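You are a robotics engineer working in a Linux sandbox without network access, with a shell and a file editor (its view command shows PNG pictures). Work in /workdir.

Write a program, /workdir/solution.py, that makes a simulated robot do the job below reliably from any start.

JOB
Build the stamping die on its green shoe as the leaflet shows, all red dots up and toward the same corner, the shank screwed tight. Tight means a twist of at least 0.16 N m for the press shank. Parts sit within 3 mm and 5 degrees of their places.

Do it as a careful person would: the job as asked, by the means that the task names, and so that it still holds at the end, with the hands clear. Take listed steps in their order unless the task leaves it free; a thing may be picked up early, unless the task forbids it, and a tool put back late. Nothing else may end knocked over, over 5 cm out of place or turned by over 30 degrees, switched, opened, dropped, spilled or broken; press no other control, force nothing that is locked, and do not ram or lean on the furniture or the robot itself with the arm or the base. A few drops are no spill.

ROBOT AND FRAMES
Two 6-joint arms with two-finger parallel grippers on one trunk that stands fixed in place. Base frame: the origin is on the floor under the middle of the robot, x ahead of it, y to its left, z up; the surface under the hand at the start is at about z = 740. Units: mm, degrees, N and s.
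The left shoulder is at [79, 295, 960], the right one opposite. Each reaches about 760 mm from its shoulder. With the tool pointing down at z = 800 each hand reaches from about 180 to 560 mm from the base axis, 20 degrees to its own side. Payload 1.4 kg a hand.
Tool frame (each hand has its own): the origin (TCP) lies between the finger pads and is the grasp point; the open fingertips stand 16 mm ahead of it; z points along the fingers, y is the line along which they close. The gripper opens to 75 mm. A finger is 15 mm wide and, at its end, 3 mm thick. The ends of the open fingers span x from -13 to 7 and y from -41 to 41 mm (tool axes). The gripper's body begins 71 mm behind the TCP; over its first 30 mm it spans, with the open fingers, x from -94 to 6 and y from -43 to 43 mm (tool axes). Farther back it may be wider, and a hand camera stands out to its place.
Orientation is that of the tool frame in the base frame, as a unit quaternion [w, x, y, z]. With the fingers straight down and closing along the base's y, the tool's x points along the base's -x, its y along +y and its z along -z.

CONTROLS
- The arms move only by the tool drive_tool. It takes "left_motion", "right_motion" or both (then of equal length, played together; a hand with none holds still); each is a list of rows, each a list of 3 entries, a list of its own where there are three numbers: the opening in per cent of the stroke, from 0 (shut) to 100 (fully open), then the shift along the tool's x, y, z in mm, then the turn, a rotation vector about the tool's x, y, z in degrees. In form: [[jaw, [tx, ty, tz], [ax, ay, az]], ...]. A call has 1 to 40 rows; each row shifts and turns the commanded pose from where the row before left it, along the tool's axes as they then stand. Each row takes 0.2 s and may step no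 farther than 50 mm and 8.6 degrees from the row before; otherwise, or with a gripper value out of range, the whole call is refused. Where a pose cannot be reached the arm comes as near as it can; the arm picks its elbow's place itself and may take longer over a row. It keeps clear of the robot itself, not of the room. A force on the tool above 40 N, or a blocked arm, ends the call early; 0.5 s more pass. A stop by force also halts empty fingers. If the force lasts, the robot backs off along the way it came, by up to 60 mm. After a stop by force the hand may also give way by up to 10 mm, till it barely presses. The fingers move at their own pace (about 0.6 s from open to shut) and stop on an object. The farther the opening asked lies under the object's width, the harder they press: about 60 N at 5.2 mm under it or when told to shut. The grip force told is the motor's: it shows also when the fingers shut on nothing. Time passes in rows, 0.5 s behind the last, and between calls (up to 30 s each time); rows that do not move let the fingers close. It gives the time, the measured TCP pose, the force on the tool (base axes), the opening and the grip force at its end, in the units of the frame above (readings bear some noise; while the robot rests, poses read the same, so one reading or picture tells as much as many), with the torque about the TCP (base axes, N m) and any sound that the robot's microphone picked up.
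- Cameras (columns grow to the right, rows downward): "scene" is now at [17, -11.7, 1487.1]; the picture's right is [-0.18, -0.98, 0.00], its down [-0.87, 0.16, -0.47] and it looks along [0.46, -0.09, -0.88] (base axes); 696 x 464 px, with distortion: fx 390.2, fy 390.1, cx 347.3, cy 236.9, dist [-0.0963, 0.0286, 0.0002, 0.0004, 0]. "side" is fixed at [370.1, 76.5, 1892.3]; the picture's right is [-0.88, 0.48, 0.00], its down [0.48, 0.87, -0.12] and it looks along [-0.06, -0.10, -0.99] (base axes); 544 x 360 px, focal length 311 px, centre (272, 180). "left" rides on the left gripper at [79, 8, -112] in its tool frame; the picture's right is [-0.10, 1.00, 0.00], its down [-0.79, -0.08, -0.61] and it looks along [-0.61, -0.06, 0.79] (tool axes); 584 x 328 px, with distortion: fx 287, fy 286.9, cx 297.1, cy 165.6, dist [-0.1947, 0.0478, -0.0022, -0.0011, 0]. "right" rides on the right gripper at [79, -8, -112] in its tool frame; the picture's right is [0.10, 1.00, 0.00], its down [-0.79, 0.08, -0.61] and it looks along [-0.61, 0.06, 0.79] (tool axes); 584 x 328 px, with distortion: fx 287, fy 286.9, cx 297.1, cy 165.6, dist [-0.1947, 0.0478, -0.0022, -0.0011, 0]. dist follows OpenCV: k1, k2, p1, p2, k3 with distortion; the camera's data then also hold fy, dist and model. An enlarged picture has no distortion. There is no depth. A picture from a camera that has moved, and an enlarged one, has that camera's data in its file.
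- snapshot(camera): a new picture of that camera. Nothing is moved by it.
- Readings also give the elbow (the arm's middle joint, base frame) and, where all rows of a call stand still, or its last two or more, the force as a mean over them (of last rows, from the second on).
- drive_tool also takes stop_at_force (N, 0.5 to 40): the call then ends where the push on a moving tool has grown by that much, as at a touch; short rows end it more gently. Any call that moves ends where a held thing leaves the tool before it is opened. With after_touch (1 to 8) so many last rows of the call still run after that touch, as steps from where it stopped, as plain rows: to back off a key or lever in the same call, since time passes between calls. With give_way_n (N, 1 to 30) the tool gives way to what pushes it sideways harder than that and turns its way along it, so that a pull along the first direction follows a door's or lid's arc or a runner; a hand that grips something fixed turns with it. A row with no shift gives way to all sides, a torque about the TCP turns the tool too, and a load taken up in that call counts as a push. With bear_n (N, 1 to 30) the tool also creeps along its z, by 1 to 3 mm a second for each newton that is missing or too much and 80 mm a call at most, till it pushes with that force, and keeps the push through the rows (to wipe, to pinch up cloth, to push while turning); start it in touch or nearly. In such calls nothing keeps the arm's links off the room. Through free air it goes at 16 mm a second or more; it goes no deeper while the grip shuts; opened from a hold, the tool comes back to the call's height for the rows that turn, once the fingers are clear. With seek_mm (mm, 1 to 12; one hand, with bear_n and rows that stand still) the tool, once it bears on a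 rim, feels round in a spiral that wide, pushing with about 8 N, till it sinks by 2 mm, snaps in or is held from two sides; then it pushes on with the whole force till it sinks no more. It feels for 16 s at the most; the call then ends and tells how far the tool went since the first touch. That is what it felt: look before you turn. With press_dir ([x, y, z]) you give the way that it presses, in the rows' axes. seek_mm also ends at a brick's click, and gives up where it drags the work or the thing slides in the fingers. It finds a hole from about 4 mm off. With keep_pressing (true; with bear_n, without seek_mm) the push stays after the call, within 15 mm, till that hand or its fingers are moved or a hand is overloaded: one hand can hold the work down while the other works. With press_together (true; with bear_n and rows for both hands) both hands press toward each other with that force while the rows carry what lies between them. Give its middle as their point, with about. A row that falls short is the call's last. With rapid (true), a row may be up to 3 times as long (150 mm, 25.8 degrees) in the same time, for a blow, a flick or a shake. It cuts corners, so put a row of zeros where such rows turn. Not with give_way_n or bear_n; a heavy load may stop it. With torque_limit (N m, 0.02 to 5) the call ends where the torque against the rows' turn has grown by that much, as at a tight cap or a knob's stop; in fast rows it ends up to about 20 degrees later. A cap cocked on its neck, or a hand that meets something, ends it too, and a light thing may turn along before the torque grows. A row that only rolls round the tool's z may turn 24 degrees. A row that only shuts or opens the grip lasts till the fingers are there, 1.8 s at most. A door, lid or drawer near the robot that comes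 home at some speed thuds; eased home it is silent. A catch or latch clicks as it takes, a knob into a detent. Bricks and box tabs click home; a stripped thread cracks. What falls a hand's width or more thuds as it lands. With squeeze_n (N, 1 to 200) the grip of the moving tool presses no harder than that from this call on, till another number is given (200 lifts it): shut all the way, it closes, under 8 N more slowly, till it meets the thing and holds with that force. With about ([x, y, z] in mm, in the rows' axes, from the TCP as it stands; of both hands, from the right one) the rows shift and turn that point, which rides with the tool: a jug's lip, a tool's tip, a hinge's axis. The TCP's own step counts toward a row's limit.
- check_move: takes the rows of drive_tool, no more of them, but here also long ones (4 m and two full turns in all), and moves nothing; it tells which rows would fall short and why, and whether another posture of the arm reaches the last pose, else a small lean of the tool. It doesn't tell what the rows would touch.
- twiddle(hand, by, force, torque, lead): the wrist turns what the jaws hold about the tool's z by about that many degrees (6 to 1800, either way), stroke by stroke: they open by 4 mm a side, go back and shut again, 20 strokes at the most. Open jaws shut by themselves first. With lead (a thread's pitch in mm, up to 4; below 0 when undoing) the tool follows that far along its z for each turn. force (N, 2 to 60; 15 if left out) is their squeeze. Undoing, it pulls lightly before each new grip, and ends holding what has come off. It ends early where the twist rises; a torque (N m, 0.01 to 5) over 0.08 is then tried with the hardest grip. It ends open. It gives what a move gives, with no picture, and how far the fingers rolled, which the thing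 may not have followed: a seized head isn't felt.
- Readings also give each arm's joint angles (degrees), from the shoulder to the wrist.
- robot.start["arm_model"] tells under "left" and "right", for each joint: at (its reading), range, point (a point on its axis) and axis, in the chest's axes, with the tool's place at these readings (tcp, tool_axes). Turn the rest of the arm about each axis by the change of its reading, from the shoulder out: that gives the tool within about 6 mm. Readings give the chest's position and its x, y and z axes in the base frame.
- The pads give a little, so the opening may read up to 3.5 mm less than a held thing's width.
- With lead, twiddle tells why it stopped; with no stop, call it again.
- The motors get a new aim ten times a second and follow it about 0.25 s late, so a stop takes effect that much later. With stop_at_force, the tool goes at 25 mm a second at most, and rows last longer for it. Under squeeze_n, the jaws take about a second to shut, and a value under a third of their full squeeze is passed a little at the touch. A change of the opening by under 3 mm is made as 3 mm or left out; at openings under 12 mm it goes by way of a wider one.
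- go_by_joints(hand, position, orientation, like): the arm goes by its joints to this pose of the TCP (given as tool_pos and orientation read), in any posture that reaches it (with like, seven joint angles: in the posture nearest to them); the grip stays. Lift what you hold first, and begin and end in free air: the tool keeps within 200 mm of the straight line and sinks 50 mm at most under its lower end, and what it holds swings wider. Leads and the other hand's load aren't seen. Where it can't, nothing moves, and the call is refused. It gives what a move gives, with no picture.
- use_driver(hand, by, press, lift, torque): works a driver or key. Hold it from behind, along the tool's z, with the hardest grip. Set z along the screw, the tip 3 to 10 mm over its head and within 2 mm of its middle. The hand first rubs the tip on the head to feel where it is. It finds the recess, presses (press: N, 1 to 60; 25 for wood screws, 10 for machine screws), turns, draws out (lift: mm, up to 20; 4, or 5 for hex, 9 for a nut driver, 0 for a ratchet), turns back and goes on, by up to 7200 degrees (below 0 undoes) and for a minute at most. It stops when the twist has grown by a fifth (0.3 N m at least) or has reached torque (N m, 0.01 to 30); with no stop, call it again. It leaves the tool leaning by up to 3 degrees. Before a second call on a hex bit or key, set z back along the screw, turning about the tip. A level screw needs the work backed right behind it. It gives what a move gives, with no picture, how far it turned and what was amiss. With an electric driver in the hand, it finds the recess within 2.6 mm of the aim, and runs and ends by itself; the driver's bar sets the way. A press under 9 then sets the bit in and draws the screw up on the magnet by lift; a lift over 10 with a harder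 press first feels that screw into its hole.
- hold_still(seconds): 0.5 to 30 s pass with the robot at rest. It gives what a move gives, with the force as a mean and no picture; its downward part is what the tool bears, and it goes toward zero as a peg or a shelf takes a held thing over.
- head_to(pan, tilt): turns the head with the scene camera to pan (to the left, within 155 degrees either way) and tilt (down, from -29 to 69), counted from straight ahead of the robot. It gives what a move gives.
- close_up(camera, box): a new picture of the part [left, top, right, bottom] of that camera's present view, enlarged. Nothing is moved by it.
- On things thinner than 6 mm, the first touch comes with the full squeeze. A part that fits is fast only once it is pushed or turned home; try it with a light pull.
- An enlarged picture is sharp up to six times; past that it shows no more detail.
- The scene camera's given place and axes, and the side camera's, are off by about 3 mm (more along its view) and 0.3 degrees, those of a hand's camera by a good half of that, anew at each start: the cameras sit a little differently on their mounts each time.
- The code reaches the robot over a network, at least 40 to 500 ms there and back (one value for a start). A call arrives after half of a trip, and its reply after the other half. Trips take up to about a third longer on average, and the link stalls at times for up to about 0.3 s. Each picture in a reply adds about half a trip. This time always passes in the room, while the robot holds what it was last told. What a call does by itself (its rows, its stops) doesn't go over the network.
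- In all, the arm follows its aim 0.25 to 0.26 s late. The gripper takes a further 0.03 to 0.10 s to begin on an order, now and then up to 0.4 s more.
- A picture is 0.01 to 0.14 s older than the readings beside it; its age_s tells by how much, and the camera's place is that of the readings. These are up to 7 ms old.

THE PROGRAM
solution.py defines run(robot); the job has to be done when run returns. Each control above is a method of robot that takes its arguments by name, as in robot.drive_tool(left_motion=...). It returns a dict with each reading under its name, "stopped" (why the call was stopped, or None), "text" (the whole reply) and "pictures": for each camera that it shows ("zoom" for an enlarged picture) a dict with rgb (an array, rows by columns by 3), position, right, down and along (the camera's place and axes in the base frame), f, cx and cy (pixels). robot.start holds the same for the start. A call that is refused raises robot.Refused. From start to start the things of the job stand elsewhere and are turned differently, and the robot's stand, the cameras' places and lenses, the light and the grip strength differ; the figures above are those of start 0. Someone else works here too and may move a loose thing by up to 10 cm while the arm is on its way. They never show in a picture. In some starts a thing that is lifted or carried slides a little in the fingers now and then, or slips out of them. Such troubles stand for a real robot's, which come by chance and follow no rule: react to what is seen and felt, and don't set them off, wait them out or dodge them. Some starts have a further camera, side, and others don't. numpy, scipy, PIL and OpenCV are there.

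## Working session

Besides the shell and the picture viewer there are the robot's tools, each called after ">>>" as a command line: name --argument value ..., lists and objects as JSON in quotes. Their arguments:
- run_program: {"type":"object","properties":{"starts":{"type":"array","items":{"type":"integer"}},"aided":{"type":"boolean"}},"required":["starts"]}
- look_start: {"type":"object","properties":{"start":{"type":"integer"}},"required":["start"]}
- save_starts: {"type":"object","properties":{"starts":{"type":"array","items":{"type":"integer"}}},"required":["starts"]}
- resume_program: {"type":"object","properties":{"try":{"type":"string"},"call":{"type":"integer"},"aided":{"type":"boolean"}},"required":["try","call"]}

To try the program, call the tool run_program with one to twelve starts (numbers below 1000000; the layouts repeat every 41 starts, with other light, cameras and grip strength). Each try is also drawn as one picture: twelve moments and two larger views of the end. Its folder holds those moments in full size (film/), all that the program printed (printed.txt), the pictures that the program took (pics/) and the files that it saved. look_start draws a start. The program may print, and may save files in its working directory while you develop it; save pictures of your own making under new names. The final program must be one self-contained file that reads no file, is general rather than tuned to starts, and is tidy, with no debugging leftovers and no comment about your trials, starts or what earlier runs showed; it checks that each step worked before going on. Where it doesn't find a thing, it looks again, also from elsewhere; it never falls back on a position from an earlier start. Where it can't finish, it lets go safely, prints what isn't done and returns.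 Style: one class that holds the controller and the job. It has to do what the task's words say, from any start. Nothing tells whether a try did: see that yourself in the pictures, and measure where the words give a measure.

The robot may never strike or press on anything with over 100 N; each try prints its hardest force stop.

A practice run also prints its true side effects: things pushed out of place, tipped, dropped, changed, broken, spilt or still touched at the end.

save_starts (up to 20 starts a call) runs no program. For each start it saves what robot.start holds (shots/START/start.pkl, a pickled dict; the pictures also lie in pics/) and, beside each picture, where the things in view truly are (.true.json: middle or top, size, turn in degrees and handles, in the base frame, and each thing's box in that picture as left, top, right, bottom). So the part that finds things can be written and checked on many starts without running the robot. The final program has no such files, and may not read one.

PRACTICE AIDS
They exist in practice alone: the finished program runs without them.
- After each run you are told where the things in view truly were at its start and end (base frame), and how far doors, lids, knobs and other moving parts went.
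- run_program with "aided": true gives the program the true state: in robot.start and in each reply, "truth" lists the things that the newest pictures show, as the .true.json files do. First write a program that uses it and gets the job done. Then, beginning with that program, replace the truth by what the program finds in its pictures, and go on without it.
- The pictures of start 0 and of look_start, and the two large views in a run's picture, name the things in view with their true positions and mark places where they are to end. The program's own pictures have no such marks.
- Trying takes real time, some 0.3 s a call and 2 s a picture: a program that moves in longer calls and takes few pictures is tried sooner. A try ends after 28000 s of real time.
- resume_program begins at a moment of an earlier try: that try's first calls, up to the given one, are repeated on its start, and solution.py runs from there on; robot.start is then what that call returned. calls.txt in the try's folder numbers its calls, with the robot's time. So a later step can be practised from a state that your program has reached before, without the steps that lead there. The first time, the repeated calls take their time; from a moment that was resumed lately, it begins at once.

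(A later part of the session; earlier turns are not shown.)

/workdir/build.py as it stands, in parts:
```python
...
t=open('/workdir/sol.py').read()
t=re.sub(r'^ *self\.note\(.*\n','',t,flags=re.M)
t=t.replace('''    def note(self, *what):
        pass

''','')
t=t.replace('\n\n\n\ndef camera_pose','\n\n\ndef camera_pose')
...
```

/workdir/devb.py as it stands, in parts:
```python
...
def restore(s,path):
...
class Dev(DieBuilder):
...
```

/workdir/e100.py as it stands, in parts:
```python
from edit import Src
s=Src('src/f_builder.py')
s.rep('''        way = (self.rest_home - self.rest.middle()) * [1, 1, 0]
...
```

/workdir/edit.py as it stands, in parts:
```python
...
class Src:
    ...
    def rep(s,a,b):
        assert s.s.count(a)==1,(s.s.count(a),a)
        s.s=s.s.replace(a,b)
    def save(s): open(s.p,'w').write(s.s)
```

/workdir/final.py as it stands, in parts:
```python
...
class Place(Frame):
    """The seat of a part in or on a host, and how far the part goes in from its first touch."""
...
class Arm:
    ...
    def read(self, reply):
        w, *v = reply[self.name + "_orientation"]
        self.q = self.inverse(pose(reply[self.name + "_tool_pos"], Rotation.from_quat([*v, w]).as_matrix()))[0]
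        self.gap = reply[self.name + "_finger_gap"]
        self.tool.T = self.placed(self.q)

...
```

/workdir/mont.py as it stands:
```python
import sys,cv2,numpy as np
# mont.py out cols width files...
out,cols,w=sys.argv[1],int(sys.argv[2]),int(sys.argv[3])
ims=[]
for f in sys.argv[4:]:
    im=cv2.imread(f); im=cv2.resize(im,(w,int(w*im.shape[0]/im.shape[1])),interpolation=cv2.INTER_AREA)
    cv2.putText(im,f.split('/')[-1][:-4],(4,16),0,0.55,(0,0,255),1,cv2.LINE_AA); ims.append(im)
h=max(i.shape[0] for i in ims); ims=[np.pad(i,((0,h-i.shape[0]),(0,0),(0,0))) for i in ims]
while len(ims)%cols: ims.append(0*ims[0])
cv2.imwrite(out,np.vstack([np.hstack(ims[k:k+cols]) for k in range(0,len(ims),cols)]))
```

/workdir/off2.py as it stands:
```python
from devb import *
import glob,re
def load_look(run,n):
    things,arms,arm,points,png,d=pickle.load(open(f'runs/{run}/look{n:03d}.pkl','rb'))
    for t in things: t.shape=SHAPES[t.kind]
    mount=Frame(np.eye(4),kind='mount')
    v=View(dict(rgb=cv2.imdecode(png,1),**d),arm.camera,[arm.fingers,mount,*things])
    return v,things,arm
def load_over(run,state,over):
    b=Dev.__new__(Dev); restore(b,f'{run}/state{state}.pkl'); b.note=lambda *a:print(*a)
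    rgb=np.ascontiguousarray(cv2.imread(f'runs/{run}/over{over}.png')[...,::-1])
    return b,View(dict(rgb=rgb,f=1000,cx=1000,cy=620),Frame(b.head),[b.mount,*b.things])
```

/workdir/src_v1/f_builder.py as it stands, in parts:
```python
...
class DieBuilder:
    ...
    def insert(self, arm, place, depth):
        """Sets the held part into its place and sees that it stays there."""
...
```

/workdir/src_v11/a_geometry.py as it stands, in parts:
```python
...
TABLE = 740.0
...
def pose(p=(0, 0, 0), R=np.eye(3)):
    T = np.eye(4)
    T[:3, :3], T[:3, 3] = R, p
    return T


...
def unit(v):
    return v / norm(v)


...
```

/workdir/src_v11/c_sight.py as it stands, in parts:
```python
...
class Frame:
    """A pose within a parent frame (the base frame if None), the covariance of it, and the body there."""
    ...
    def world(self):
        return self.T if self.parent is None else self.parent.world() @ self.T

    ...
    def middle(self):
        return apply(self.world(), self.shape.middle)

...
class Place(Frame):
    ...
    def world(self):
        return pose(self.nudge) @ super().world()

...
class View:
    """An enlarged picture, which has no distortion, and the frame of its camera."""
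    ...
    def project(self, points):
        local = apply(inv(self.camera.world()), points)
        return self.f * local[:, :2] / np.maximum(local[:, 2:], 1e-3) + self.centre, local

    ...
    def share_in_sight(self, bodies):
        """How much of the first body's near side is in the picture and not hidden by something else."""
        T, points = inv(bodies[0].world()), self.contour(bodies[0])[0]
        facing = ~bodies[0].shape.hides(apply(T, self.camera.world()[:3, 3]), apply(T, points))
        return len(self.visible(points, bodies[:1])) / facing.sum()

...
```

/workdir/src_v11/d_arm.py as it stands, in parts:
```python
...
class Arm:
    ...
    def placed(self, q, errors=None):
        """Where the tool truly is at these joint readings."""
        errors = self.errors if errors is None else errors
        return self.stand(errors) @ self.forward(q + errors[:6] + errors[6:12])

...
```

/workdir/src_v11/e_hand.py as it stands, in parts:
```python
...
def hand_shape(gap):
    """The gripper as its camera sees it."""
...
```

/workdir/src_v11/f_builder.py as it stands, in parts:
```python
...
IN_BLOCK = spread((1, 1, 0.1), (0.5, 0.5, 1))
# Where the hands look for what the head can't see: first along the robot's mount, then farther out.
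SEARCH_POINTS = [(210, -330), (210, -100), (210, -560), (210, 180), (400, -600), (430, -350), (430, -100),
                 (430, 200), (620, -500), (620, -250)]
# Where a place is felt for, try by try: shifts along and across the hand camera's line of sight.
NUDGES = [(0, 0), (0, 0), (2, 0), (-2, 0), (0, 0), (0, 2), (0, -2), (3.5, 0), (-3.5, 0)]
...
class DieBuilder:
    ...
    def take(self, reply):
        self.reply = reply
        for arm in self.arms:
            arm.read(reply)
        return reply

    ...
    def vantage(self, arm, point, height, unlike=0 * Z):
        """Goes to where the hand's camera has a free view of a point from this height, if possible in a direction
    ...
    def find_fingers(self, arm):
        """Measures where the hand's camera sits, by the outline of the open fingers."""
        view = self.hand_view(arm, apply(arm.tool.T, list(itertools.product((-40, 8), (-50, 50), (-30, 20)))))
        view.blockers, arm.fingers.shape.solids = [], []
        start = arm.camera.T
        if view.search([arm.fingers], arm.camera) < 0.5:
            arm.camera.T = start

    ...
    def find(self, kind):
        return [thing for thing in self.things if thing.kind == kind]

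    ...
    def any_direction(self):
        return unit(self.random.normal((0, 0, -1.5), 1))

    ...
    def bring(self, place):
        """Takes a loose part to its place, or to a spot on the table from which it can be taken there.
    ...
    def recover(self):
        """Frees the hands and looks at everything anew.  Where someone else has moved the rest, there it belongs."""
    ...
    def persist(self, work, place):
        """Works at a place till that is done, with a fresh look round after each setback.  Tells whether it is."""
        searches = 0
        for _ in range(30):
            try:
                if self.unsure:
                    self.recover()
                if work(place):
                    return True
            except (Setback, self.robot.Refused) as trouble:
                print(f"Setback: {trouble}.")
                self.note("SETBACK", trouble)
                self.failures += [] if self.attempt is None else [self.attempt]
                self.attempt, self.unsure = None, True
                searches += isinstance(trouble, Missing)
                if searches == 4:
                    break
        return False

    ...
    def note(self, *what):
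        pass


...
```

```bash
cd /workdir && cat > t_v2.py <<'EOF'
from off2 import *
b=Dev.__new__(Dev); restore(b,'064_start170/state3.pkl'); b.note=lambda *a:None
got=[]
b.travel=lambda arm,q: got.append(q)
ys=np.arange(-620,341,40); xs=(180,195,220)
def cover(pt,h,n=3):
    arm=b.left if pt[1]>0 else b.right; p=np.array([*pt,TABLE]); res=[]; rays=[]
    for _ in range(n):
        got.clear(); m=np.zeros((len(xs),len(ys)),int)
        if b.vantage(arm,p,h,b.any_direction()):
            tool=Frame(arm.placed(got[0])); cam=Frame(arm.camera.T,tool); f=Frame(np.eye(4),tool); f.shape=hand_shape(75)
            lens=b.lenses[arm.name]; v=View(dict(lens,rgb=np.ones_like(lens['rgb']),f=0.95*lens['f']),cam,[f,b.mount])
            box=v.project(p+0.47*h*np.array([X,-X,Y,-Y]))[0]; lo,hi=box.min(0)-15,box.max(0)+15
            eye=cam.world()[:3,3]; r=unit(p-eye); rays.append(f'{np.degrees(np.arccos(-r[2])):.0f}@{np.degrees(np.arctan2(-r[1],-r[0])):.0f}')
            for i,x in enumerate(xs):
                for j,y in enumerate(ys):
                    part=Frame(pose((x,y,TABLE)),kind='square punch'); px=v.project(part.middle()[None])[0][0]
                    if v.share_in_sight([part])>0.8 and (px>lo).all() and (px<hi).all():
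                        m[i,j]=np.degrees(np.arccos(unit(eye-part.middle())[2]))
        res.append(m)
    return np.array(res),rays
print(' '*30,' '.join(f'{y//10:3d}' for y in ys))
for pt,h in [((210,-330),320),((210,-100),320),((210,-560),320),((210,180),320),((260,-330),320),((290,-330),320),((240,-430),320),((240,-230),320),((210,-440),320),((210,-220),320),((250,300),320),((210,300),320)]:
    m,rays=cover(pt,h)
    for k in range(len(m)): print(f'{str(pt):14s}{rays[k] if rays else "":16s}',' '.join(f'{a:3d}' if a else '  .' for a in m[k,1]))
EOF
OMP_NUM_THREADS=1 python3 t_v2.py
```

```text
                               -62 -58 -54 -50 -46 -42 -38 -34 -30 -26 -22 -18 -14 -10  -6  -2   2   6  10  14  18  22  26  30  34
(210, -330)   5@-106             .   .   .   .   .   .   4   3  11  18  25   .   .   .   .   .   .   .   .   .   .   .   .   .   .
(210, -330)   5@-106             .   .   .   .   .   .   4   3  11  18  25   .   .   .   .   .   .   .   .   .   .   .   .   .   .
(210, -330)   5@104              .   .   .   .  28  21  14   7   1   8   .   .   .   .   .   .   .   .   .   .   .   .   .   .   .
(210, -100)   25@-57             .   .   .   .   .   .   .   .   .   .  18  19  23  28  33  37  42   .   .   .   .   .   .   .   .
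(210, -100)   35@-73             .   .   .   .   .   .   .   .   .   .  22  28  33  38  42  46  49   .   .   .   .   .   .   .   .
(210, -100)   35@-73             .   .   .   .   .   .   .   .   .   .  22  28  33  38  42  46  49   .   .   .   .   .   .   .   .
(210, -560)   25@93             35  30  23  16   .   .   .   .   .   .   .   .   .   .   .   .   .   .   .   .   .   .   .   .   .
(210, -560)   25@93             35  30  23  16   .   .   .   .   .   .   .   .   .   .   .   .   .   .   .   .   .   .   .   .   .
(210, -560)   35@77             44  40  35  30  24   .   .   .   .   .   .   .   .   .   .   .   .   .   .   .   .   .   .   .   .
(210, 180)    5@-152             .   .   .   .   .   .   .   .   .   .   .   .   .   .   .   .   .   .  13   5   3  10   .   .   .
(210, 180)    25@87              .   .   .   .   .   .   .   .   .   .   .   .   .   .   .   .   .  43  38  33  27  20  13   .   .
(210, 180)    25@72              .   .   .   .   .   .   .   .   .   .   .   .   .   .   .   .   .  42  38  33  27  22  16   .   .
(260, -330)   25@-102            .   .   .   .   .   .  19  25  31  36   .   .   .   .   .   .   .   .   .   .   .   .   .   .   .
(260, -330)   25@-102            .   .   .   .   .   .  19  25  31  36   .   .   .   .   .   .   .   .   .   .   .   .   .   .   .
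(260, -330)   15@-70             .   .   .   .   .  17  18  21  26  31  36   .   .   .   .   .   .   .   .   .   .   .   .   .   .
(290, -330)   25@-102            .   .   .   .   .   .  21  27   .   .   .   .   .   .   .   .   .   .   .   .   .   .   .   .   .
(290, -330)   25@-87             .   .   .   .   .  21  25  30   .   .   .   .   .   .   .   .   .   .   .   .   .   .   .   .   .
(290, -330)   25@-102            .   .   .   .   .   .  21  27   .   .   .   .   .   .   .   .   .   .   .   .   .   .   .   .   .
(240, -430)   15@-115            .   .   .   2   9  16  23   .   .   .   .   .   .   .   .   .   .   .   .   .   .   .   .   .   .
(240, -430)   15@-100            .   .   .   6  11  18  25  31  36   .   .   .   .   .   .   .   .   .   .   .   .   .   .   .   .
(240, -430)   15@-115            .   .   .   2   9  16  23   .   .   .   .   .   .   .   .   .   .   .   .   .   .   .   .   .   .
(240, -230)   25@108             .   .   .   .   .   .   .   .  36  30  24  17   .   .   .   .   .   .   .   .   .   .   .   .   .
(240, -230)   25@-72             .   .   .   .   .   .   .  18  21  26  31  36  40  44   .   .   .   .   .   .   .   .   .   .   .
(240, -230)   25@-72             .   .   .   .   .   .   .  18  21  26  31  36  40  44   .   .   .   .   .   .   .   .   .   .   .
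(210, -440)   25@93              .  44  40  35  30  23  16   .   .   .   .   .   .   .   .   .   .   .   .   .   .   .   .   .   .
(210, -440)   25@93              .  44  40  35  30  23  16   .   .   .   .   .   .   .   .   .   .   .   .   .   .   .   .   .   .
(210, -440)   25@93              .  44  40  35  30  23  16   .   .   .   .   .   .   .   .   .   .   .   .   .   .   .   .   .   .
(210, -220)   25@-72             .   .   .   .   .   .   .   .  16  22  27  33  38  42   .   .   .   .   .   .   .   .   .   .   .
(210, -220)   15@-85             .   .   .   .   .   .   .   .   4   9  16  23  29  35   .   .   .   .   .   .   .   .   .   .   .
(210, -220)   25@-72             .   .   .   .   .   .   .   .  16  22  27  33  38  42   .   .   .   .   .   .   .   .   .   .   .
(250, 300)    15@129             .   .   .   .   .   .   .   .   .   .   .   .   .   .   .   .   .   .   .   .   .   .  20  12   4
(250, 300)    25@-93             .   .   .   .   .   .   .   .   .   .   .   .   .   .   .   .   .   .   .   .   .  15  22  28  33
(250, 300)    35@-107            .   .   .   .   .   .   .   .   .   .   .   .   .   .   .   .   .   .   .   .   .  24  30  36  41
(210, 300)    5@-152             .   .   .   .   .   .   .   .   .   .   .   .   .   .   .   .   .   .   .   .   .  13   5   3  10
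(210, 300)    5@-152             .   .   .   .   .   .   .   .   .   .   .   .   .   .   .   .   .   .   .   .   .  13   5   3  10
(210, 300)    5@-152             .   .   .   .   .   .   .   .   .   .   .   .   .   .   .   .   .   .   .   .   .  13   5   3  10
```

```bash
cd /workdir && cat > e101.py <<'EOF'
from edit import Src
s=Src('src/f_builder.py')
s.rep('''# Where the hands look for what the head can't see: first along the robot's mount, then farther out.
SEARCH_POINTS = [(210, -330), (210, -100), (210, -560), (210, 180), (400, -600), (430, -350), (430, -100),
                 (430, 200), (620, -500), (620, -250)]
''','''# Where the hands look for what the head can't see: along the robot's mount, there again from other angles (from
# straight above, a punch shows only its head), and then farther out.
SEARCH_POINTS = [(210, -330), (210, -100), (210, -560), (210, 180), (260, -330), (210, -440), (240, -230), (250, 300),
                 (400, -600), (430, -350), (430, -100), (430, 200), (620, -500), (620, -250)]
''')
s.save()
EOF
python3 e101.py && python3 build.py && awk 'length>120' final.py; cat > solution.py <<'EOF'
import sys
sys.path.insert(0,'/workdir')
from devb import *
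def run(robot):
    b=Dev(robot); b.stop_at=''
    try:
        for arm in b.arms: b.find_fingers(arm)
        b.take(robot.head_to(pan=-8, tilt=55))
        b.recover()
        print('missing',[t.kind for t in b.missing])
        place=Place('square punch', b.find('block')[0], (75,0,6), 24)
        for k in range(3):
            if b.unsure: b.recover()
            if b.bring(place): print('in the block'); break
    except Exception as e: b.note(traceback.format_exc()); print('EXC',repr(e))
    b.note('real',time.time()-b.t0)
EOF
```

```text
2205 lines
```

>>> run_program --starts '[33,74,115]' --aided true

```text
start 33: the program ran to its end; ended at 137 s after 76 calls; force stops 0; side effects: none; picture: runs/067_start33/film.png
truly, at the start (base frame, mm): die shoe middle [458.0, -266.0, 756.0], turned 65.0 degrees; die insert middle [396.0, -96.0, 750.0], turned -40.0 degrees; guide pillar middle [440.0, -415.0, 802.0], turned -90.0 degrees; strip guide middle [274.0, -15.0, 747.0], turned 82.0 degrees; die spring middle [216.0, -433.0, 756.0], turned 65.0 degrees; guide pillar middle [440.0, -465.0, 802.0], turned -90.0 degrees; strip guide middle [295.0, -370.0, 747.0], turned 15.0 degrees; die spring middle [290.0, -447.0, 756.0], turned -46.0 degrees; stripper plate middle [247.0, -130.0, 744.0], turned -179.0 degrees; punch plate middle [438.0, 211.0, 746.0], turned -137.0 degrees; round punch middle [440.0, -515.0, 775.0], turned -90.0 degrees; square punch middle [193.0, -358.0, 769.0], turned 165.0 degrees; top plate middle [384.0, 76.0, 749.0], turned -15.0 degrees; press shank middle [355.0, -655.0, 753.0], turned 62.0 degrees; tool block middle [440.0, -490.0, 755.0], turned -90.0 degrees; shank rest middle [330.0, -540.0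, 745.0], turned -90.0 degrees
truly, at the end (base frame, mm): die shoe middle [458.0, -266.0, 756.0], turned 65.0 degrees; die insert middle [396.0, -96.0, 750.0], turned -40.0 degrees; guide pillar middle [440.0, -415.0, 802.0], turned -90.0 degrees; strip guide middle [274.0, -15.0, 747.0], turned 82.0 degrees; die spring middle [216.0, -433.0, 756.0], turned 65.0 degrees; guide pillar middle [440.0, -465.0, 802.0], turned -90.0 degrees; strip guide middle [295.0, -370.0, 747.0], turned 15.0 degrees; die spring middle [290.0, -447.0, 756.0], turned -46.0 degrees; stripper plate middle [247.0, -130.0, 744.0], turned -179.0 degrees; punch plate middle [438.0, 211.0, 746.0], turned -137.0 degrees; round punch middle [440.0, -515.0, 775.0], turned -90.0 degrees; square punch middle [440.0, -565.0, 775.0], turned 90.0 degrees; top plate middle [384.0, 76.0, 749.0], turned -15.0 degrees; press shank middle [355.0, -655.0, 753.0], turned 62.0 degrees; tool block middle [440.0, -490.0, 755.0], turned -90.0 degrees; shank rest middle [330.0, -540.0, 745.0], turned -90.0 degrees
missing []
in the block

start 74: the program ran to its end; ended at 161 s after 84 calls; force stops 0; side effects: none; picture: runs/067_start74/film.png
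truly, at the start (base frame, mm): die shoe middle [458.0, -266.0, 756.0], turned 65.0 degrees; die insert middle [396.0, -96.0, 750.0], turned -40.0 degrees; guide pillar middle [440.0, -415.0, 802.0], turned -90.0 degrees; strip guide middle [274.0, -15.0, 747.0], turned 82.0 degrees; die spring middle [216.0, -433.0, 756.0], turned 65.0 degrees; guide pillar middle [440.0, -465.0, 802.0], turned -90.0 degrees; strip guide middle [295.0, -370.0, 747.0], turned 15.0 degrees; die spring middle [290.0, -447.0, 756.0], turned -46.0 degrees; stripper plate middle [247.0, -130.0, 744.0], turned -179.0 degrees; punch plate middle [438.0, 211.0, 746.0], turned -137.0 degrees; round punch middle [440.0, -515.0, 775.0], turned -90.0 degrees; square punch middle [193.0, -358.0, 769.0], turned 165.0 degrees; top plate middle [384.0, 76.0, 749.0], turned -15.0 degrees; press shank middle [355.0, -655.0, 753.0], turned 62.0 degrees; tool block middle [440.0, -490.0, 755.0], turned -90.0 degrees
truly, at the end (base frame, mm): die shoe middle [458.0, -266.0, 756.0], turned 65.0 degrees; die insert middle [396.0, -96.0, 750.0], turned -40.0 degrees; guide pillar middle [440.0, -415.0, 802.0], turned -90.0 degrees; strip guide middle [274.0, -15.0, 747.0], turned 82.0 degrees; die spring middle [216.0, -433.0, 756.0], turned 65.0 degrees; guide pillar middle [440.0, -465.0, 802.0], turned -90.0 degrees; strip guide middle [295.0, -370.0, 747.0], turned 15.0 degrees; die spring middle [290.0, -447.0, 756.0], turned -46.0 degrees; stripper plate middle [247.0, -130.0, 744.0], turned -179.0 degrees; punch plate middle [438.0, 211.0, 746.0], turned -137.0 degrees; round punch middle [440.0, -515.0, 775.0], turned -90.0 degrees; square punch middle [439.0, -565.0, 775.0], turned 90.0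 degrees; top plate middle [384.0, 76.0, 749.0], turned -15.0 degrees; press shank middle [355.0, -655.0, 753.0], turned 62.0 degrees; tool block middle [440.0, -490.0, 755.0], turned -90.0 degrees; shank rest middle [330.0, -540.0, 745.0], turned -90.0 degrees
missing []
in the block

start 115: the program ran to its end; ended at 142 s after 82 calls; force stops 0; side effects: none; picture: runs/067_start115/film.png
truly, at the start (base frame, mm): die shoe middle [458.0, -266.0, 756.0], turned 65.0 degrees; die insert middle [396.0, -96.0, 750.0], turned -40.0 degrees; guide pillar middle [440.0, -415.0, 802.0], turned -90.0 degrees; strip guide middle [274.0, -15.0, 747.0], turned 82.0 degrees; die spring middle [216.0, -433.0, 756.0], turned 65.0 degrees; guide pillar middle [440.0, -465.0, 802.0], turned -90.0 degrees; strip guide middle [295.0, -370.0, 747.0], turned 15.0 degrees; die spring middle [290.0, -447.0, 756.0], turned -46.0 degrees; stripper plate middle [247.0, -130.0, 744.0], turned -179.0 degrees; punch plate middle [438.0, 211.0, 746.0], turned -137.0 degrees; round punch middle [440.0, -515.0, 775.0], turned -90.0 degrees; square punch middle [193.0, -358.0, 769.0], turned 165.0 degrees; top plate middle [384.0, 76.0, 749.0], turned -15.0 degrees; press shank middle [355.0, -655.0, 753.0], turned 62.0 degrees; tool block middle [440.0, -490.0, 755.0], turned -90.0 degrees; leaflet middle [690.0, -246.0, 873.0], turned -84.0 degrees
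truly, at the end (base frame, mm): die shoe middle [458.0, -266.0, 756.0], turned 65.0 degrees; die insert middle [396.0, -96.0, 750.0], turned -40.0 degrees; guide pillar middle [440.0, -415.0, 802.0], turned -90.0 degrees; strip guide middle [274.0, -15.0, 747.0], turned 82.0 degrees; die spring middle [216.0, -433.0, 756.0], turned 65.0 degrees; guide pillar middle [440.0, -465.0, 802.0], turned -90.0 degrees; strip guide middle [295.0, -370.0, 747.0], turned 15.0 degrees; die spring middle [290.0, -447.0, 756.0], turned -46.0 degrees; stripper plate middle [247.0, -130.0, 744.0], turned -179.0 degrees; punch plate middle [438.0, 211.0, 746.0], turned -137.0 degrees; round punch middle [440.0, -515.0, 775.0], turned -90.0 degrees; square punch middle [439.0, -566.0, 775.0], turned 90.0 degrees; top plate middle [384.0, 76.0, 749.0], turned -15.0 degrees; press shank middle [355.0, -655.0, 753.0], turned 62.0 degrees; tool block middle [440.0, -490.0, 755.0], turned -90.0 degrees; shank rest middle [330.0, -540.0, 745.0], turned -90.0 degrees
missing []
in the block
```

```bash
cd /workdir && sed -i 's/if searches == 4:/if searches == 6:/' src/f_builder.py && python3 build.py && cp final.py solution.py && diff final_066.py solution.py; awk 'length>120' solution.py; python3 -c "import ast;ast.parse(open('solution.py').read())"; grep -n -E "^import|^from" solution.py
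```

```text
2205 lines
1060,1062c1060,1063
< # Where the hands look for what the head can't see: first along the robot's mount, then farther out.
< SEARCH_POINTS = [(210, -330), (210, -100), (210, -560), (210, 180), (400, -600), (430, -350), (430, -100),
<                  (430, 200), (620, -500), (620, -250)]
---
> # Where the hands look for what the head can't see: along the robot's mount, there again from other angles (from
> # straight above, a punch shows only its head), and then farther out.
> SEARCH_POINTS = [(210, -330), (210, -100), (210, -560), (210, 180), (260, -330), (210, -440), (240, -230), (250, 300),
>                  (400, -600), (430, -350), (430, -100), (430, 200), (620, -500), (620, -250)]
2153c2154
<                 if searches == 4:
---
>                 if searches == 6:
7:import copy
8:import functools
9:import itertools
10:from types import SimpleNamespace
12:import cv2
13:import numpy as np
14:from scipy.linalg import block_diag
15:from scipy.spatial import ConvexHull
16:from scipy.spatial.transform import Rotation
```

>>> run_program --starts '[195,196,197,198,199,200,201,202,203,204]'

```text
start 195: the program ran to its end; ended at 2302 s after 1008 calls; force stops 0; side effects: none; picture: runs/068_start195/film.png
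truly, at the start (base frame, mm): die shoe middle [345.0, -289.0, 756.0], turned 71.0 degrees; die insert middle [403.0, -58.0, 750.0], turned 147.0 degrees; guide pillar middle [490.0, -415.0, 802.0], turned -90.0 degrees; strip guide middle [338.0, -124.0, 747.0], turned -167.0 degrees; die spring middle [515.0, -345.0, 756.0], turned 55.0 degrees; guide pillar middle [490.0, -465.0, 802.0], turned -90.0 degrees; strip guide middle [485.0, -149.0, 747.0], turned -131.0 degrees; die spring middle [599.0, -647.0, 756.0], turned 82.0 degrees; stripper plate middle [289.0, 6.0, 744.0], turned -112.0 degrees; punch plate middle [428.0, 79.0, 746.0], turned -88.0 degrees; round punch middle [490.0, -515.0, 775.0], turned -90.0 degrees; square punch middle [384.0, -433.0, 769.0], turned 108.0 degrees; top plate middle [548.0, 97.0, 749.0], turned 91.0 degrees; press shank middle [604.0, -563.0, 753.0], turned 144.0 degrees; tool block middle [490.0, -490.0, 755.0], turned -90.0 degrees; shank rest middle [380.0, -540.0, 745.0], turned -90.0 degrees
truly, at the end (base frame, mm): die shoe middle [345.0, -288.0, 756.0], turned 71.0 degrees; die insert middle [345.0, -288.0, 764.0], turned 71.0 degrees; guide pillar middle [364.0, -233.0, 802.0], turned -12.0 degrees; strip guide middle [373.0, -297.0, 771.0], turned 70.0 degrees; die spring middle [326.0, -343.0, 802.0], turned 17.0 degrees; guide pillar middle [326.0, -343.0, 802.0], turned -166.0 degrees; strip guide middle [317.0, -279.0, 771.0], turned -109.0 degrees; die spring middle [364.0, -233.0, 802.0], turned 77.0 degrees; stripper plate middle [345.0, -288.0, 782.0], turned 71.0 degrees; punch plate middle [345.0, -287.0, 824.0], turned 71.0 degrees; round punch middle [340.0, -303.0, 810.0], turned -34.0 degrees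; square punch middle [349.0, -277.0, 810.0], turned 71.0 degrees; top plate middle [345.0, -288.0, 839.0], turned 71.0 degrees; press shank middle [345.0, -288.0, 865.0], turned 79.0 degrees; shank rest middle [379.0, -539.0, 745.0], turned -90.0 degrees
Setback: the insert slipped out of the fingers.
Setback: the insert isn't where it was.
Setback: the insert can't be reached.
Setback: the insert can't be reached.
Setback: the insert can't be reached.
Setback: the insert isn't where it was.
Setback: the insert isn't where it was.
Setback: the insert isn't where it was.
Setback: the insert isn't where it was.
Setback: the insert isn't where it was.
Setback: the insert isn't where it was.
Setback: the insert isn't where it was.
Setback: the insert isn't where it was.
Setback: the insert isn't where it was.
Setback: the insert isn't where it was.
Setback: the insert isn't where it was.
Setback: the insert isn't where it was.
Setback: the insert isn't where it was.
Setback: the insert isn't where it was.
Setback: the insert isn't where it was.
Setback: the insert isn't where it was.
Setback: the insert isn't where it was.
Setback: the insert isn't where it was.
Setback: the guide isn't where it was.
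Setback: the spring doesn't go down.
Setback: the square punch slipped out of the fingers.
Setback: the square punch doesn't go down.
The die is built.

start 196: the program ran to its end; ended at 1103 s after 686 calls; force stops 0; side effects: none; picture: runs/068_start196/film.png
truly, at the start (base frame, mm): die shoe middle [394.0, -188.0, 756.0], turned 115.0 degrees; die insert middle [472.0, 82.0, 750.0], turned 157.0 degrees; guide pillar middle [551.0, -310.0, 802.0], turned -86.0 degrees; strip guide middle [527.0, -157.0, 747.0], turned 121.0 degrees; die spring middle [322.0, -338.0, 756.0], turned -10.0 degrees; guide pillar middle [554.0, -360.0, 802.0], turned -86.0 degrees; strip guide middle [613.0, -61.0, 747.0], turned 156.0 degrees; die spring middle [627.0, -399.0, 756.0], turned -95.0 degrees; stripper plate middle [387.0, 333.0, 744.0], turned -137.0 degrees; punch plate middle [559.0, 194.0, 746.0], turned -28.0 degrees; round punch middle [558.0, -410.0, 775.0], turned -86.0 degrees; square punch middle [473.0, -398.0, 769.0], turned 52.0 degrees; top plate middle [383.0, -19.0, 749.0], turned -164.0 degrees; press shank middle [622.0, -203.0, 753.0], turned -73.0 degrees; shank rest middle [430.0, -390.0, 745.0], turned -90.0 degrees; tool block middle [556.0, -385.0, 755.0], turned -86.0 degrees
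truly, at the end (base frame, mm): die shoe middle [394.0, -188.0, 756.0], turned 115.0 degrees; die insert middle [393.0, -188.0, 764.0], turned 116.0 degrees; guide pillar middle [418.0, -240.0, 802.0], turned 63.0 degrees; strip guide middle [419.0, -176.0, 771.0], turned 115.0 degrees; die spring middle [418.0, -239.0, 802.0], turned -105.0 degrees; guide pillar middle [369.0, -135.0, 802.0], turned 171.0 degrees; strip guide middle [368.0, -201.0, 771.0], turned 115.0 degrees; die spring middle [369.0, -134.0, 802.0], turned -26.0 degrees; stripper plate middle [393.0, -187.0, 782.0], turned 115.0 degrees; punch plate middle [393.0, -187.0, 824.0], turned 115.0 degrees; round punch middle [400.0, -202.0, 810.0], turned -95.0 degrees; square punch middle [388.0, -176.0, 810.0], turned -65.0 degrees; top plate middle [393.0, -187.0, 839.0], turned 115.0 degrees; press shank middle [393.0, -187.0, 865.0], turned -92.0 degrees; shank rest middle [433.0, -388.0, 745.0], turned -90.0 degrees
Setback: the pillar doesn't go down.
Setback: the spring isn't where it was.
The die is built.

start 197: the program ran to its end; ended at 970 s after 557 calls; force stops 0; side effects: none; picture: runs/068_start197/film.png
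truly, at the start (base frame, mm): die shoe middle [458.0, -266.0, 756.0], turned 65.0 degrees; die insert middle [396.0, -96.0, 750.0], turned -40.0 degrees; guide pillar middle [440.0, -415.0, 802.0], turned -90.0 degrees; strip guide middle [274.0, -15.0, 747.0], turned 82.0 degrees; die spring middle [216.0, -433.0, 756.0], turned 65.0 degrees; guide pillar middle [440.0, -465.0, 802.0], turned -90.0 degrees; strip guide middle [295.0, -370.0, 747.0], turned 15.0 degrees; die spring middle [290.0, -447.0, 756.0], turned -46.0 degrees; stripper plate middle [247.0, -130.0, 744.0], turned -179.0 degrees; punch plate middle [438.0, 211.0, 746.0], turned -137.0 degrees; round punch middle [440.0, -515.0, 775.0], turned -90.0 degrees; square punch middle [193.0, -358.0, 769.0], turned 165.0 degrees; top plate middle [384.0, 76.0, 749.0], turned -15.0 degrees; press shank middle [355.0, -655.0, 753.0], turned 62.0 degrees; tool block middle [440.0, -490.0, 755.0], turned -90.0 degrees; shank rest middle [330.0, -540.0, 745.0], turned -90.0 degrees
truly, at the end (base frame, mm): die shoe middle [458.0, -266.0, 756.0], turned 65.0 degrees; die insert middle [457.0, -266.0, 764.0], turned 65.0 degrees; guide pillar middle [433.0, -318.0, 802.0], turned 8.0 degrees; strip guide middle [431.0, -253.0, 771.0], turned 65.0 degrees; die spring middle [483.0, -213.0, 802.0], turned -139.0 degrees; guide pillar middle [482.0, -213.0, 802.0], turned 63.0 degrees; strip guide middle [483.0, -278.0, 771.0], turned 65.0 degrees; die spring middle [433.0, -317.0, 802.0], turned 19.0 degrees; stripper plate middle [458.0, -266.0, 782.0], turned 65.0 degrees; punch plate middle [457.0, -265.0, 824.0], turned 64.0 degrees; round punch middle [450.0, -279.0, 811.0], turned 124.0 degrees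; square punch middle [463.0, -254.0, 810.0], turned 64.0 degrees; top plate middle [457.0, -265.0, 839.0], turned 65.0 degrees; press shank middle [457.0, -265.0, 865.0], turned -26.0 degrees; shank rest middle [330.0, -542.0, 745.0], turned -90.0 degrees; tool block middle [440.0, -490.0, 755.0], turned -90.0 degrees
Setback: the punch plate isn't where it was.
The die is built.

start 198: the program ran to its end; ended at 959 s after 599 calls; force stops 0; side effects: none; picture: runs/068_start198/film.png
truly, at the start (base frame, mm): die shoe middle [484.0, -132.0, 756.0], turned 163.0 degrees; die insert middle [422.0, 24.0, 750.0], turned -42.0 degrees; guide pillar middle [551.0, -410.0, 802.0], turned -84.0 degrees; strip guide middle [364.0, -307.0, 747.0], turned 98.0 degrees; die spring middle [626.0, -248.0, 756.0], turned 106.0 degrees; guide pillar middle [557.0, -460.0, 802.0], turned -84.0 degrees; strip guide middle [528.0, 10.0, 747.0], turned -176.0 degrees; die spring middle [411.0, -605.0, 756.0], turned 8.0 degrees; stripper plate middle [328.0, 175.0, 744.0], turned 78.0 degrees; punch plate middle [440.0, 156.0, 746.0], turned -77.0 degrees; round punch middle [563.0, -509.0, 775.0], turned -84.0 degrees; square punch middle [443.0, -365.0, 769.0], turned 147.0 degrees; top plate middle [602.0, 125.0, 749.0], turned 68.0 degrees; press shank middle [596.0, -324.0, 753.0], turned 178.0 degrees; shank rest middle [430.0, -490.0, 745.0], turned -90.0 degrees; tool block middle [560.0, -484.0, 755.0], turned -84.0 degrees
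truly, at the end (base frame, mm): die shoe middle [484.0, -132.0, 756.0], turned 163.0 degrees; die insert middle [484.0, -132.0, 764.0], turned 163.0 degrees; guide pillar middle [539.0, -148.0, 802.0], turned -50.0 degrees; strip guide middle [492.0, -104.0, 771.0], turned 162.0 degrees; die spring middle [429.0, -114.0, 802.0], turned 45.0 degrees; guide pillar middle [429.0, -114.0, 802.0], turned 129.0 degrees; strip guide middle [476.0, -159.0, 771.0], turned -17.0 degrees; die spring middle [540.0, -148.0, 802.0], turned -114.0 degrees; stripper plate middle [484.0, -131.0, 782.0], turned 163.0 degrees; punch plate middle [483.0, -131.0, 824.0], turned 163.0 degrees; round punch middle [499.0, -135.0, 810.0], turned 178.0 degrees; square punch middle [472.0, -127.0, 810.0], turned 163.0 degrees; top plate middle [484.0, -131.0, 839.0], turned -17.0 degrees; press shank middle [484.0, -131.0, 865.0], turned -86.0 degrees; shank rest middle [432.0, -490.0, 745.0], turned -91.0 degrees
Setback: the punch plate slipped out of the fingers.
The die is built.

start 199: the program ran to its end; ended at 1005 s after 595 calls; force stops 0; side effects: none; picture: runs/068_start199/film.png
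truly, at the start (base frame, mm): die shoe middle [509.0, -186.0, 756.0], turned 55.0 degrees; die insert middle [660.0, -180.0, 750.0], turned -171.0 degrees; guide pillar middle [641.0, -388.0, 802.0], turned -86.0 degrees; strip guide middle [338.0, -178.0, 747.0], turned 61.0 degrees; die spring middle [351.0, -300.0, 756.0], turned -14.0 degrees; guide pillar middle [644.0, -438.0, 802.0], turned -86.0 degrees; strip guide middle [424.0, -25.0, 747.0], turned -166.0 degrees; die spring middle [700.0, -265.0, 756.0], turned -172.0 degrees; stripper plate middle [390.0, 122.0, 744.0], turned -115.0 degrees; punch plate middle [512.0, 111.0, 746.0], turned -98.0 degrees; round punch middle [647.0, -488.0, 775.0], turned -86.0 degrees; square punch middle [567.0, -625.0, 769.0], turned 64.0 degrees; top plate middle [647.0, 3.0, 749.0], turned -174.0 degrees; press shank middle [479.0, -427.0, 753.0], turned 60.0 degrees; shank rest middle [480.0, -590.0, 745.0], turned -90.0 degrees
truly, at the end (base frame, mm): die shoe middle [509.0, -186.0, 756.0], turned 55.0 degrees; die insert middle [509.0, -186.0, 764.0], turned 55.0 degrees; guide pillar middle [475.0, -233.0, 802.0], turned -84.0 degrees; strip guide middle [532.0, -203.0, 771.0], turned 54.0 degrees; die spring middle [475.0, -232.0, 802.0], turned 40.0 degrees; guide pillar middle [543.0, -139.0, 802.0], turned -83.0 degrees; strip guide middle [485.0, -169.0, 771.0], turned 54.0 degrees; die spring middle [543.0, -138.0, 802.0], turned 151.0 degrees; stripper plate middle [509.0, -186.0, 782.0], turned 54.0 degrees; punch plate middle [509.0, -186.0, 824.0], turned 54.0 degrees; round punch middle [500.0, -199.0, 810.0], turned -81.0 degrees; square punch middle [516.0, -176.0, 810.0], turned 54.0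 degrees; top plate middle [509.0, -186.0, 839.0], turned -126.0 degrees; press shank middle [509.0, -186.0, 865.0], turned -53.0 degrees
The die is built.

start 200: the program ran to its end; ended at 1028 s after 547 calls; force stops 0; side effects: none; picture: runs/068_start200/film.png
truly, at the start (base frame, mm): die shoe middle [351.0, -126.0, 756.0], turned -86.0 degrees; die insert middle [346.0, 59.0, 750.0], turned -56.0 degrees; guide pillar middle [430.0, -320.0, 802.0], turned -96.0 degrees; strip guide middle [421.0, 126.0, 747.0], turned 76.0 degrees; die spring middle [317.0, -291.0, 756.0], turned 139.0 degrees; guide pillar middle [424.0, -369.0, 802.0], turned -96.0 degrees; strip guide middle [219.0, -160.0, 747.0], turned 22.0 degrees; die spring middle [269.0, 25.0, 756.0], turned -78.0 degrees; stripper plate middle [207.0, 278.0, 744.0], turned -72.0 degrees; punch plate middle [383.0, 252.0, 746.0], turned -19.0 degrees; round punch middle [418.0, -419.0, 775.0], turned -96.0 degrees; square punch middle [498.0, -238.0, 769.0], turned -12.0 degrees; top plate middle [467.0, -106.0, 749.0], turned 90.0 degrees; press shank middle [199.0, -429.0, 753.0], turned 5.0 degrees; shank rest middle [330.0, -390.0, 745.0], turned -90.0 degrees; tool block middle [421.0, -394.0, 755.0], turned -96.0 degrees
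truly, at the end (base frame, mm): die shoe middle [351.0, -126.0, 756.0], turned -86.0 degrees; die insert middle [351.0, -126.0, 764.0], turned -85.0 degrees; guide pillar middle [346.0, -68.0, 802.0], turned -129.0 degrees; strip guide middle [321.0, -128.0, 771.0], turned -86.0 degrees; die spring middle [346.0, -68.0, 802.0], turned 71.0 degrees; guide pillar middle [355.0, -183.0, 802.0], turned -87.0 degrees; strip guide middle [379.0, -124.0, 771.0], turned 95.0 degrees; die spring middle [354.0, -183.0, 802.0], turned -164.0 degrees; stripper plate middle [351.0, -125.0, 782.0], turned -86.0 degrees; punch plate middle [350.0, -125.0, 824.0], turned -86.0 degrees; round punch middle [349.0, -109.0, 810.0], turned 169.0 degrees; square punch middle [351.0, -138.0, 810.0], turned 94.0 degrees; top plate middle [350.0, -125.0, 839.0], turned 94.0 degrees; press shank middle [350.0, -125.0, 865.0], turned -54.0 degrees; shank rest middle [333.0, -391.0, 745.0], turned -90.0 degrees; tool block middle [421.0, -394.0, 755.0], turned -96.0 degrees
The die is built.

start 201: the program ran to its end; ended at 1022 s after 556 calls; force stops 0; side effects: none; picture: runs/068_start201/film.png
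truly, at the start (base frame, mm): die shoe middle [385.0, -62.0, 756.0], turned -86.0 degrees; die insert middle [386.0, 102.0, 750.0], turned -102.0 degrees; guide pillar middle [422.0, -240.0, 802.0], turned -82.0 degrees; strip guide middle [255.0, -229.0, 747.0], turned 14.0 degrees; die spring middle [181.0, -56.0, 756.0], turned 164.0 degrees; guide pillar middle [429.0, -289.0, 802.0], turned -82.0 degrees; strip guide middle [516.0, -149.0, 747.0], turned -95.0 degrees; die spring middle [561.0, -441.0, 756.0], turned -105.0 degrees; stripper plate middle [244.0, 71.0, 744.0], turned 128.0 degrees; punch plate middle [378.0, 291.0, 746.0], turned -86.0 degrees; round punch middle [436.0, -339.0, 775.0], turned -82.0 degrees; square punch middle [278.0, -316.0, 769.0], turned -62.0 degrees; top plate middle [507.0, 76.0, 749.0], turned 99.0 degrees; press shank middle [270.0, -125.0, 753.0], turned -153.0 degrees; tool block middle [432.0, -314.0, 755.0], turned -82.0 degrees; shank rest middle [330.0, -390.0, 745.0], turned -90.0 degrees
truly, at the end (base frame, mm): die shoe middle [385.0, -62.0, 756.0], turned -86.0 degrees; die insert middle [385.0, -62.0, 764.0], turned -86.0 degrees; guide pillar middle [389.0, -121.0, 802.0], turned -76.0 degrees; strip guide middle [356.0, -64.0, 771.0], turned 94.0 degrees; die spring middle [389.0, -120.0, 802.0], turned -52.0 degrees; guide pillar middle [382.0, -5.0, 802.0], turned -54.0 degrees; strip guide middle [414.0, -60.0, 771.0], turned -87.0 degrees; die spring middle [382.0, -4.0, 802.0], turned -71.0 degrees; stripper plate middle [386.0, -62.0, 782.0], turned -86.0 degrees; punch plate middle [386.0, -63.0, 824.0], turned -87.0 degrees; round punch middle [385.0, -46.0, 810.0], turned -102.0 degrees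; square punch middle [387.0, -74.0, 810.0], turned 93.0 degrees; top plate middle [386.0, -63.0, 839.0], turned 93.0 degrees; press shank middle [386.0, -63.0, 865.0], turned -74.0 degrees; shank rest middle [330.0, -392.0, 745.0], turned -90.0 degrees
Setback: the spring isn't where it was.
The die is built.

start 202: the program ran to its end; ended at 867 s after 620 calls; force stops 0; side effects: none; picture: runs/068_start202/film.png
truly, at the start (base frame, mm): die shoe middle [394.0, -242.0, 756.0], turned -161.0 degrees; die insert middle [547.0, -139.0, 750.0], turned 157.0 degrees; guide pillar middle [456.0, -452.0, 802.0], turned -72.0 degrees; strip guide middle [590.0, -346.0, 747.0], turned -86.0 degrees; die spring middle [601.0, -492.0, 756.0], turned -91.0 degrees; guide pillar middle [471.0, -499.0, 802.0], turned -72.0 degrees; strip guide middle [275.0, -371.0, 747.0], turned 93.0 degrees; die spring middle [334.0, -359.0, 756.0], turned -77.0 degrees; stripper plate middle [318.0, 126.0, 744.0], turned -103.0 degrees; punch plate middle [416.0, 54.0, 746.0], turned -82.0 degrees; round punch middle [487.0, -547.0, 775.0], turned -72.0 degrees; square punch middle [568.0, -237.0, 769.0], turned 2.0 degrees; top plate middle [612.0, 117.0, 749.0], turned -138.0 degrees; press shank middle [270.0, -457.0, 753.0], turned 108.0 degrees; shank rest middle [380.0, -540.0, 745.0], turned -90.0 degrees; tool block middle [479.0, -523.0, 755.0], turned -72.0 degrees
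truly, at the end (base frame, mm): die shoe middle [394.0, -242.0, 756.0], turned -161.0 degrees; die insert middle [393.0, -242.0, 764.0], turned -161.0 degrees; guide pillar middle [339.0, -261.0, 802.0], turned -105.0 degrees; strip guide middle [403.0, -269.0, 771.0], turned 19.0 degrees; die spring middle [339.0, -261.0, 802.0], turned -132.0 degrees; guide pillar middle [449.0, -223.0, 802.0], turned -83.0 degrees; strip guide middle [385.0, -215.0, 771.0], turned -161.0 degrees; die spring middle [449.0, -223.0, 802.0], turned -163.0 degrees; stripper plate middle [395.0, -242.0, 782.0], turned -161.0 degrees; punch plate middle [395.0, -242.0, 824.0], turned -161.0 degrees; round punch middle [410.0, -237.0, 810.0], turned -131.0 degrees; square punch middle [383.0, -246.0, 810.0], turned 19.0 degrees; top plate middle [394.0, -242.0, 839.0], turned 19.0 degrees; press shank middle [394.0, -242.0, 865.0], turned -71.0 degrees; shank rest middle [381.0, -541.0, 745.0], turned -90.0 degrees; tool block middle [479.0, -523.0, 755.0], turned -72.0 degrees
Setback: the guide isn't where it was.
Setback: the top plate slid in the fingers.
The die is built.

start 203: the program ran to its end; ended at 814 s after 498 calls; force stops 0; side effects: none; picture: runs/068_start203/film.png
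truly, at the start (base frame, mm): die shoe middle [348.0, -155.0, 756.0], turned 129.0 degrees; die insert middle [204.0, -58.0, 750.0], turned 119.0 degrees; guide pillar middle [472.0, -444.0, 802.0], turned -92.0 degrees; strip guide middle [211.0, -258.0, 747.0], turned 110.0 degrees; die spring middle [517.0, -225.0, 756.0], turned 110.0 degrees; guide pillar middle [470.0, -494.0, 802.0], turned -92.0 degrees; strip guide middle [246.0, -352.0, 747.0], turned -145.0 degrees; die spring middle [269.0, -568.0, 756.0], turned 63.0 degrees; stripper plate middle [244.0, 134.0, 744.0], turned -98.0 degrees; punch plate middle [342.0, 84.0, 746.0], turned -84.0 degrees; round punch middle [469.0, -544.0, 775.0], turned -92.0 degrees; square punch middle [249.0, -447.0, 769.0], turned 148.0 degrees; top plate middle [487.0, 95.0, 749.0], turned -128.0 degrees; press shank middle [395.0, -372.0, 753.0], turned -23.0 degrees; tool block middle [470.0, -519.0, 755.0], turned -92.0 degrees; shank rest middle [330.0, -540.0, 745.0], turned -90.0 degrees
truly, at the end (base frame, mm): die shoe middle [348.0, -155.0, 756.0], turned 129.0 degrees; die insert middle [348.0, -156.0, 764.0], turned 129.0 degrees; guide pillar middle [384.0, -201.0, 802.0], turned 116.0 degrees; strip guide middle [326.0, -174.0, 771.0], turned 129.0 degrees; die spring middle [384.0, -202.0, 802.0], turned -76.0 degrees; guide pillar middle [311.0, -110.0, 802.0], turned -40.0 degrees; strip guide middle [370.0, -137.0, 771.0], turned -51.0 degrees; die spring middle [311.0, -110.0, 802.0], turned -167.0 degrees; stripper plate middle [348.0, -155.0, 782.0], turned 129.0 degrees; punch plate middle [347.0, -156.0, 824.0], turned 129.0 degrees; top plate middle [346.0, -156.0, 839.0], turned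 129.0 degrees; press shank middle [346.0, -156.0, 865.0], turned -38.0 degrees; shank rest middle [331.0, -541.0, 745.0], turned -90.0 degrees
The die is built.

start 204: the program ran to its end; ended at 994 s after 593 calls; force stops 0; side effects: none; picture: runs/068_start204/film.png
truly, at the start (base frame, mm): die shoe middle [382.0, -87.0, 756.0], turned 173.0 degrees; die insert middle [532.0, 137.0, 750.0], turned -22.0 degrees; guide pillar middle [536.0, -303.0, 802.0], turned -85.0 degrees; strip guide middle [551.0, 21.0, 747.0], turned -134.0 degrees; die spring middle [627.0, -64.0, 756.0], turned -149.0 degrees; guide pillar middle [540.0, -353.0, 802.0], turned -85.0 degrees; strip guide middle [605.0, -160.0, 747.0], turned -35.0 degrees; die spring middle [527.0, -193.0, 756.0], turned -23.0 degrees; stripper plate middle [312.0, 189.0, 744.0], turned 86.0 degrees; punch plate middle [423.0, 238.0, 746.0], turned 71.0 degrees; round punch middle [545.0, -403.0, 775.0], turned -85.0 degrees; square punch middle [441.0, -223.0, 769.0], turned -165.0 degrees; top plate middle [635.0, 231.0, 749.0], turned 90.0 degrees; press shank middle [309.0, -450.0, 753.0], turned 152.0 degrees; shank rest middle [430.0, -390.0, 745.0], turned -90.0 degrees; tool block middle [542.0, -378.0, 755.0], turned -85.0 degrees
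truly, at the end (base frame, mm): die shoe middle [382.0, -87.0, 756.0], turned 173.0 degrees; die insert middle [381.0, -87.0, 764.0], turned 173.0 degrees; guide pillar middle [325.0, -78.0, 802.0], turned -65.0 degrees; strip guide middle [378.0, -116.0, 771.0], turned 172.0 degrees; die spring middle [325.0, -78.0, 802.0], turned 157.0 degrees; guide pillar middle [440.0, -95.0, 802.0], turned -52.0 degrees; strip guide middle [385.0, -59.0, 771.0], turned -7.0 degrees; die spring middle [439.0, -94.0, 802.0], turned -168.0 degrees; stripper plate middle [382.0, -87.0, 782.0], turned 172.0 degrees; punch plate middle [382.0, -86.0, 824.0], turned 172.0 degrees; round punch middle [398.0, -88.0, 810.0], turned -23.0 degrees; square punch middle [371.0, -85.0, 810.0], turned 172.0 degrees; top plate middle [383.0, -86.0, 839.0], turned 172.0 degrees; press shank middle [383.0, -86.0, 865.0], turned -129.0 degrees; shank rest middle [432.0, -391.0, 745.0], turned -90.0 degrees
The die is built.
```

```bash
cd /workdir; cmp solution.py runs/068_start203/solution.py && echo same; python3 - <<'EOF'
import glob,os,cv2,numpy as np
P=sorted(glob.glob('runs/068_start203/pics/*_zoom.png'))
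def orange(p):
    im=cv2.imread(p).astype(int); return ((im[...,2]>1.7*im[...,1])&(im[...,1]>1.8*im[...,0])&(im[...,2]>70)).mean()
k=next(i for i in range(len(P)//2,len(P)) if orange(P[i])>0.15)
os.system('python3 mont.py v/b.png 6 260 '+' '.join(P[k-22:k+2]))
EOF
```

```text
same
```

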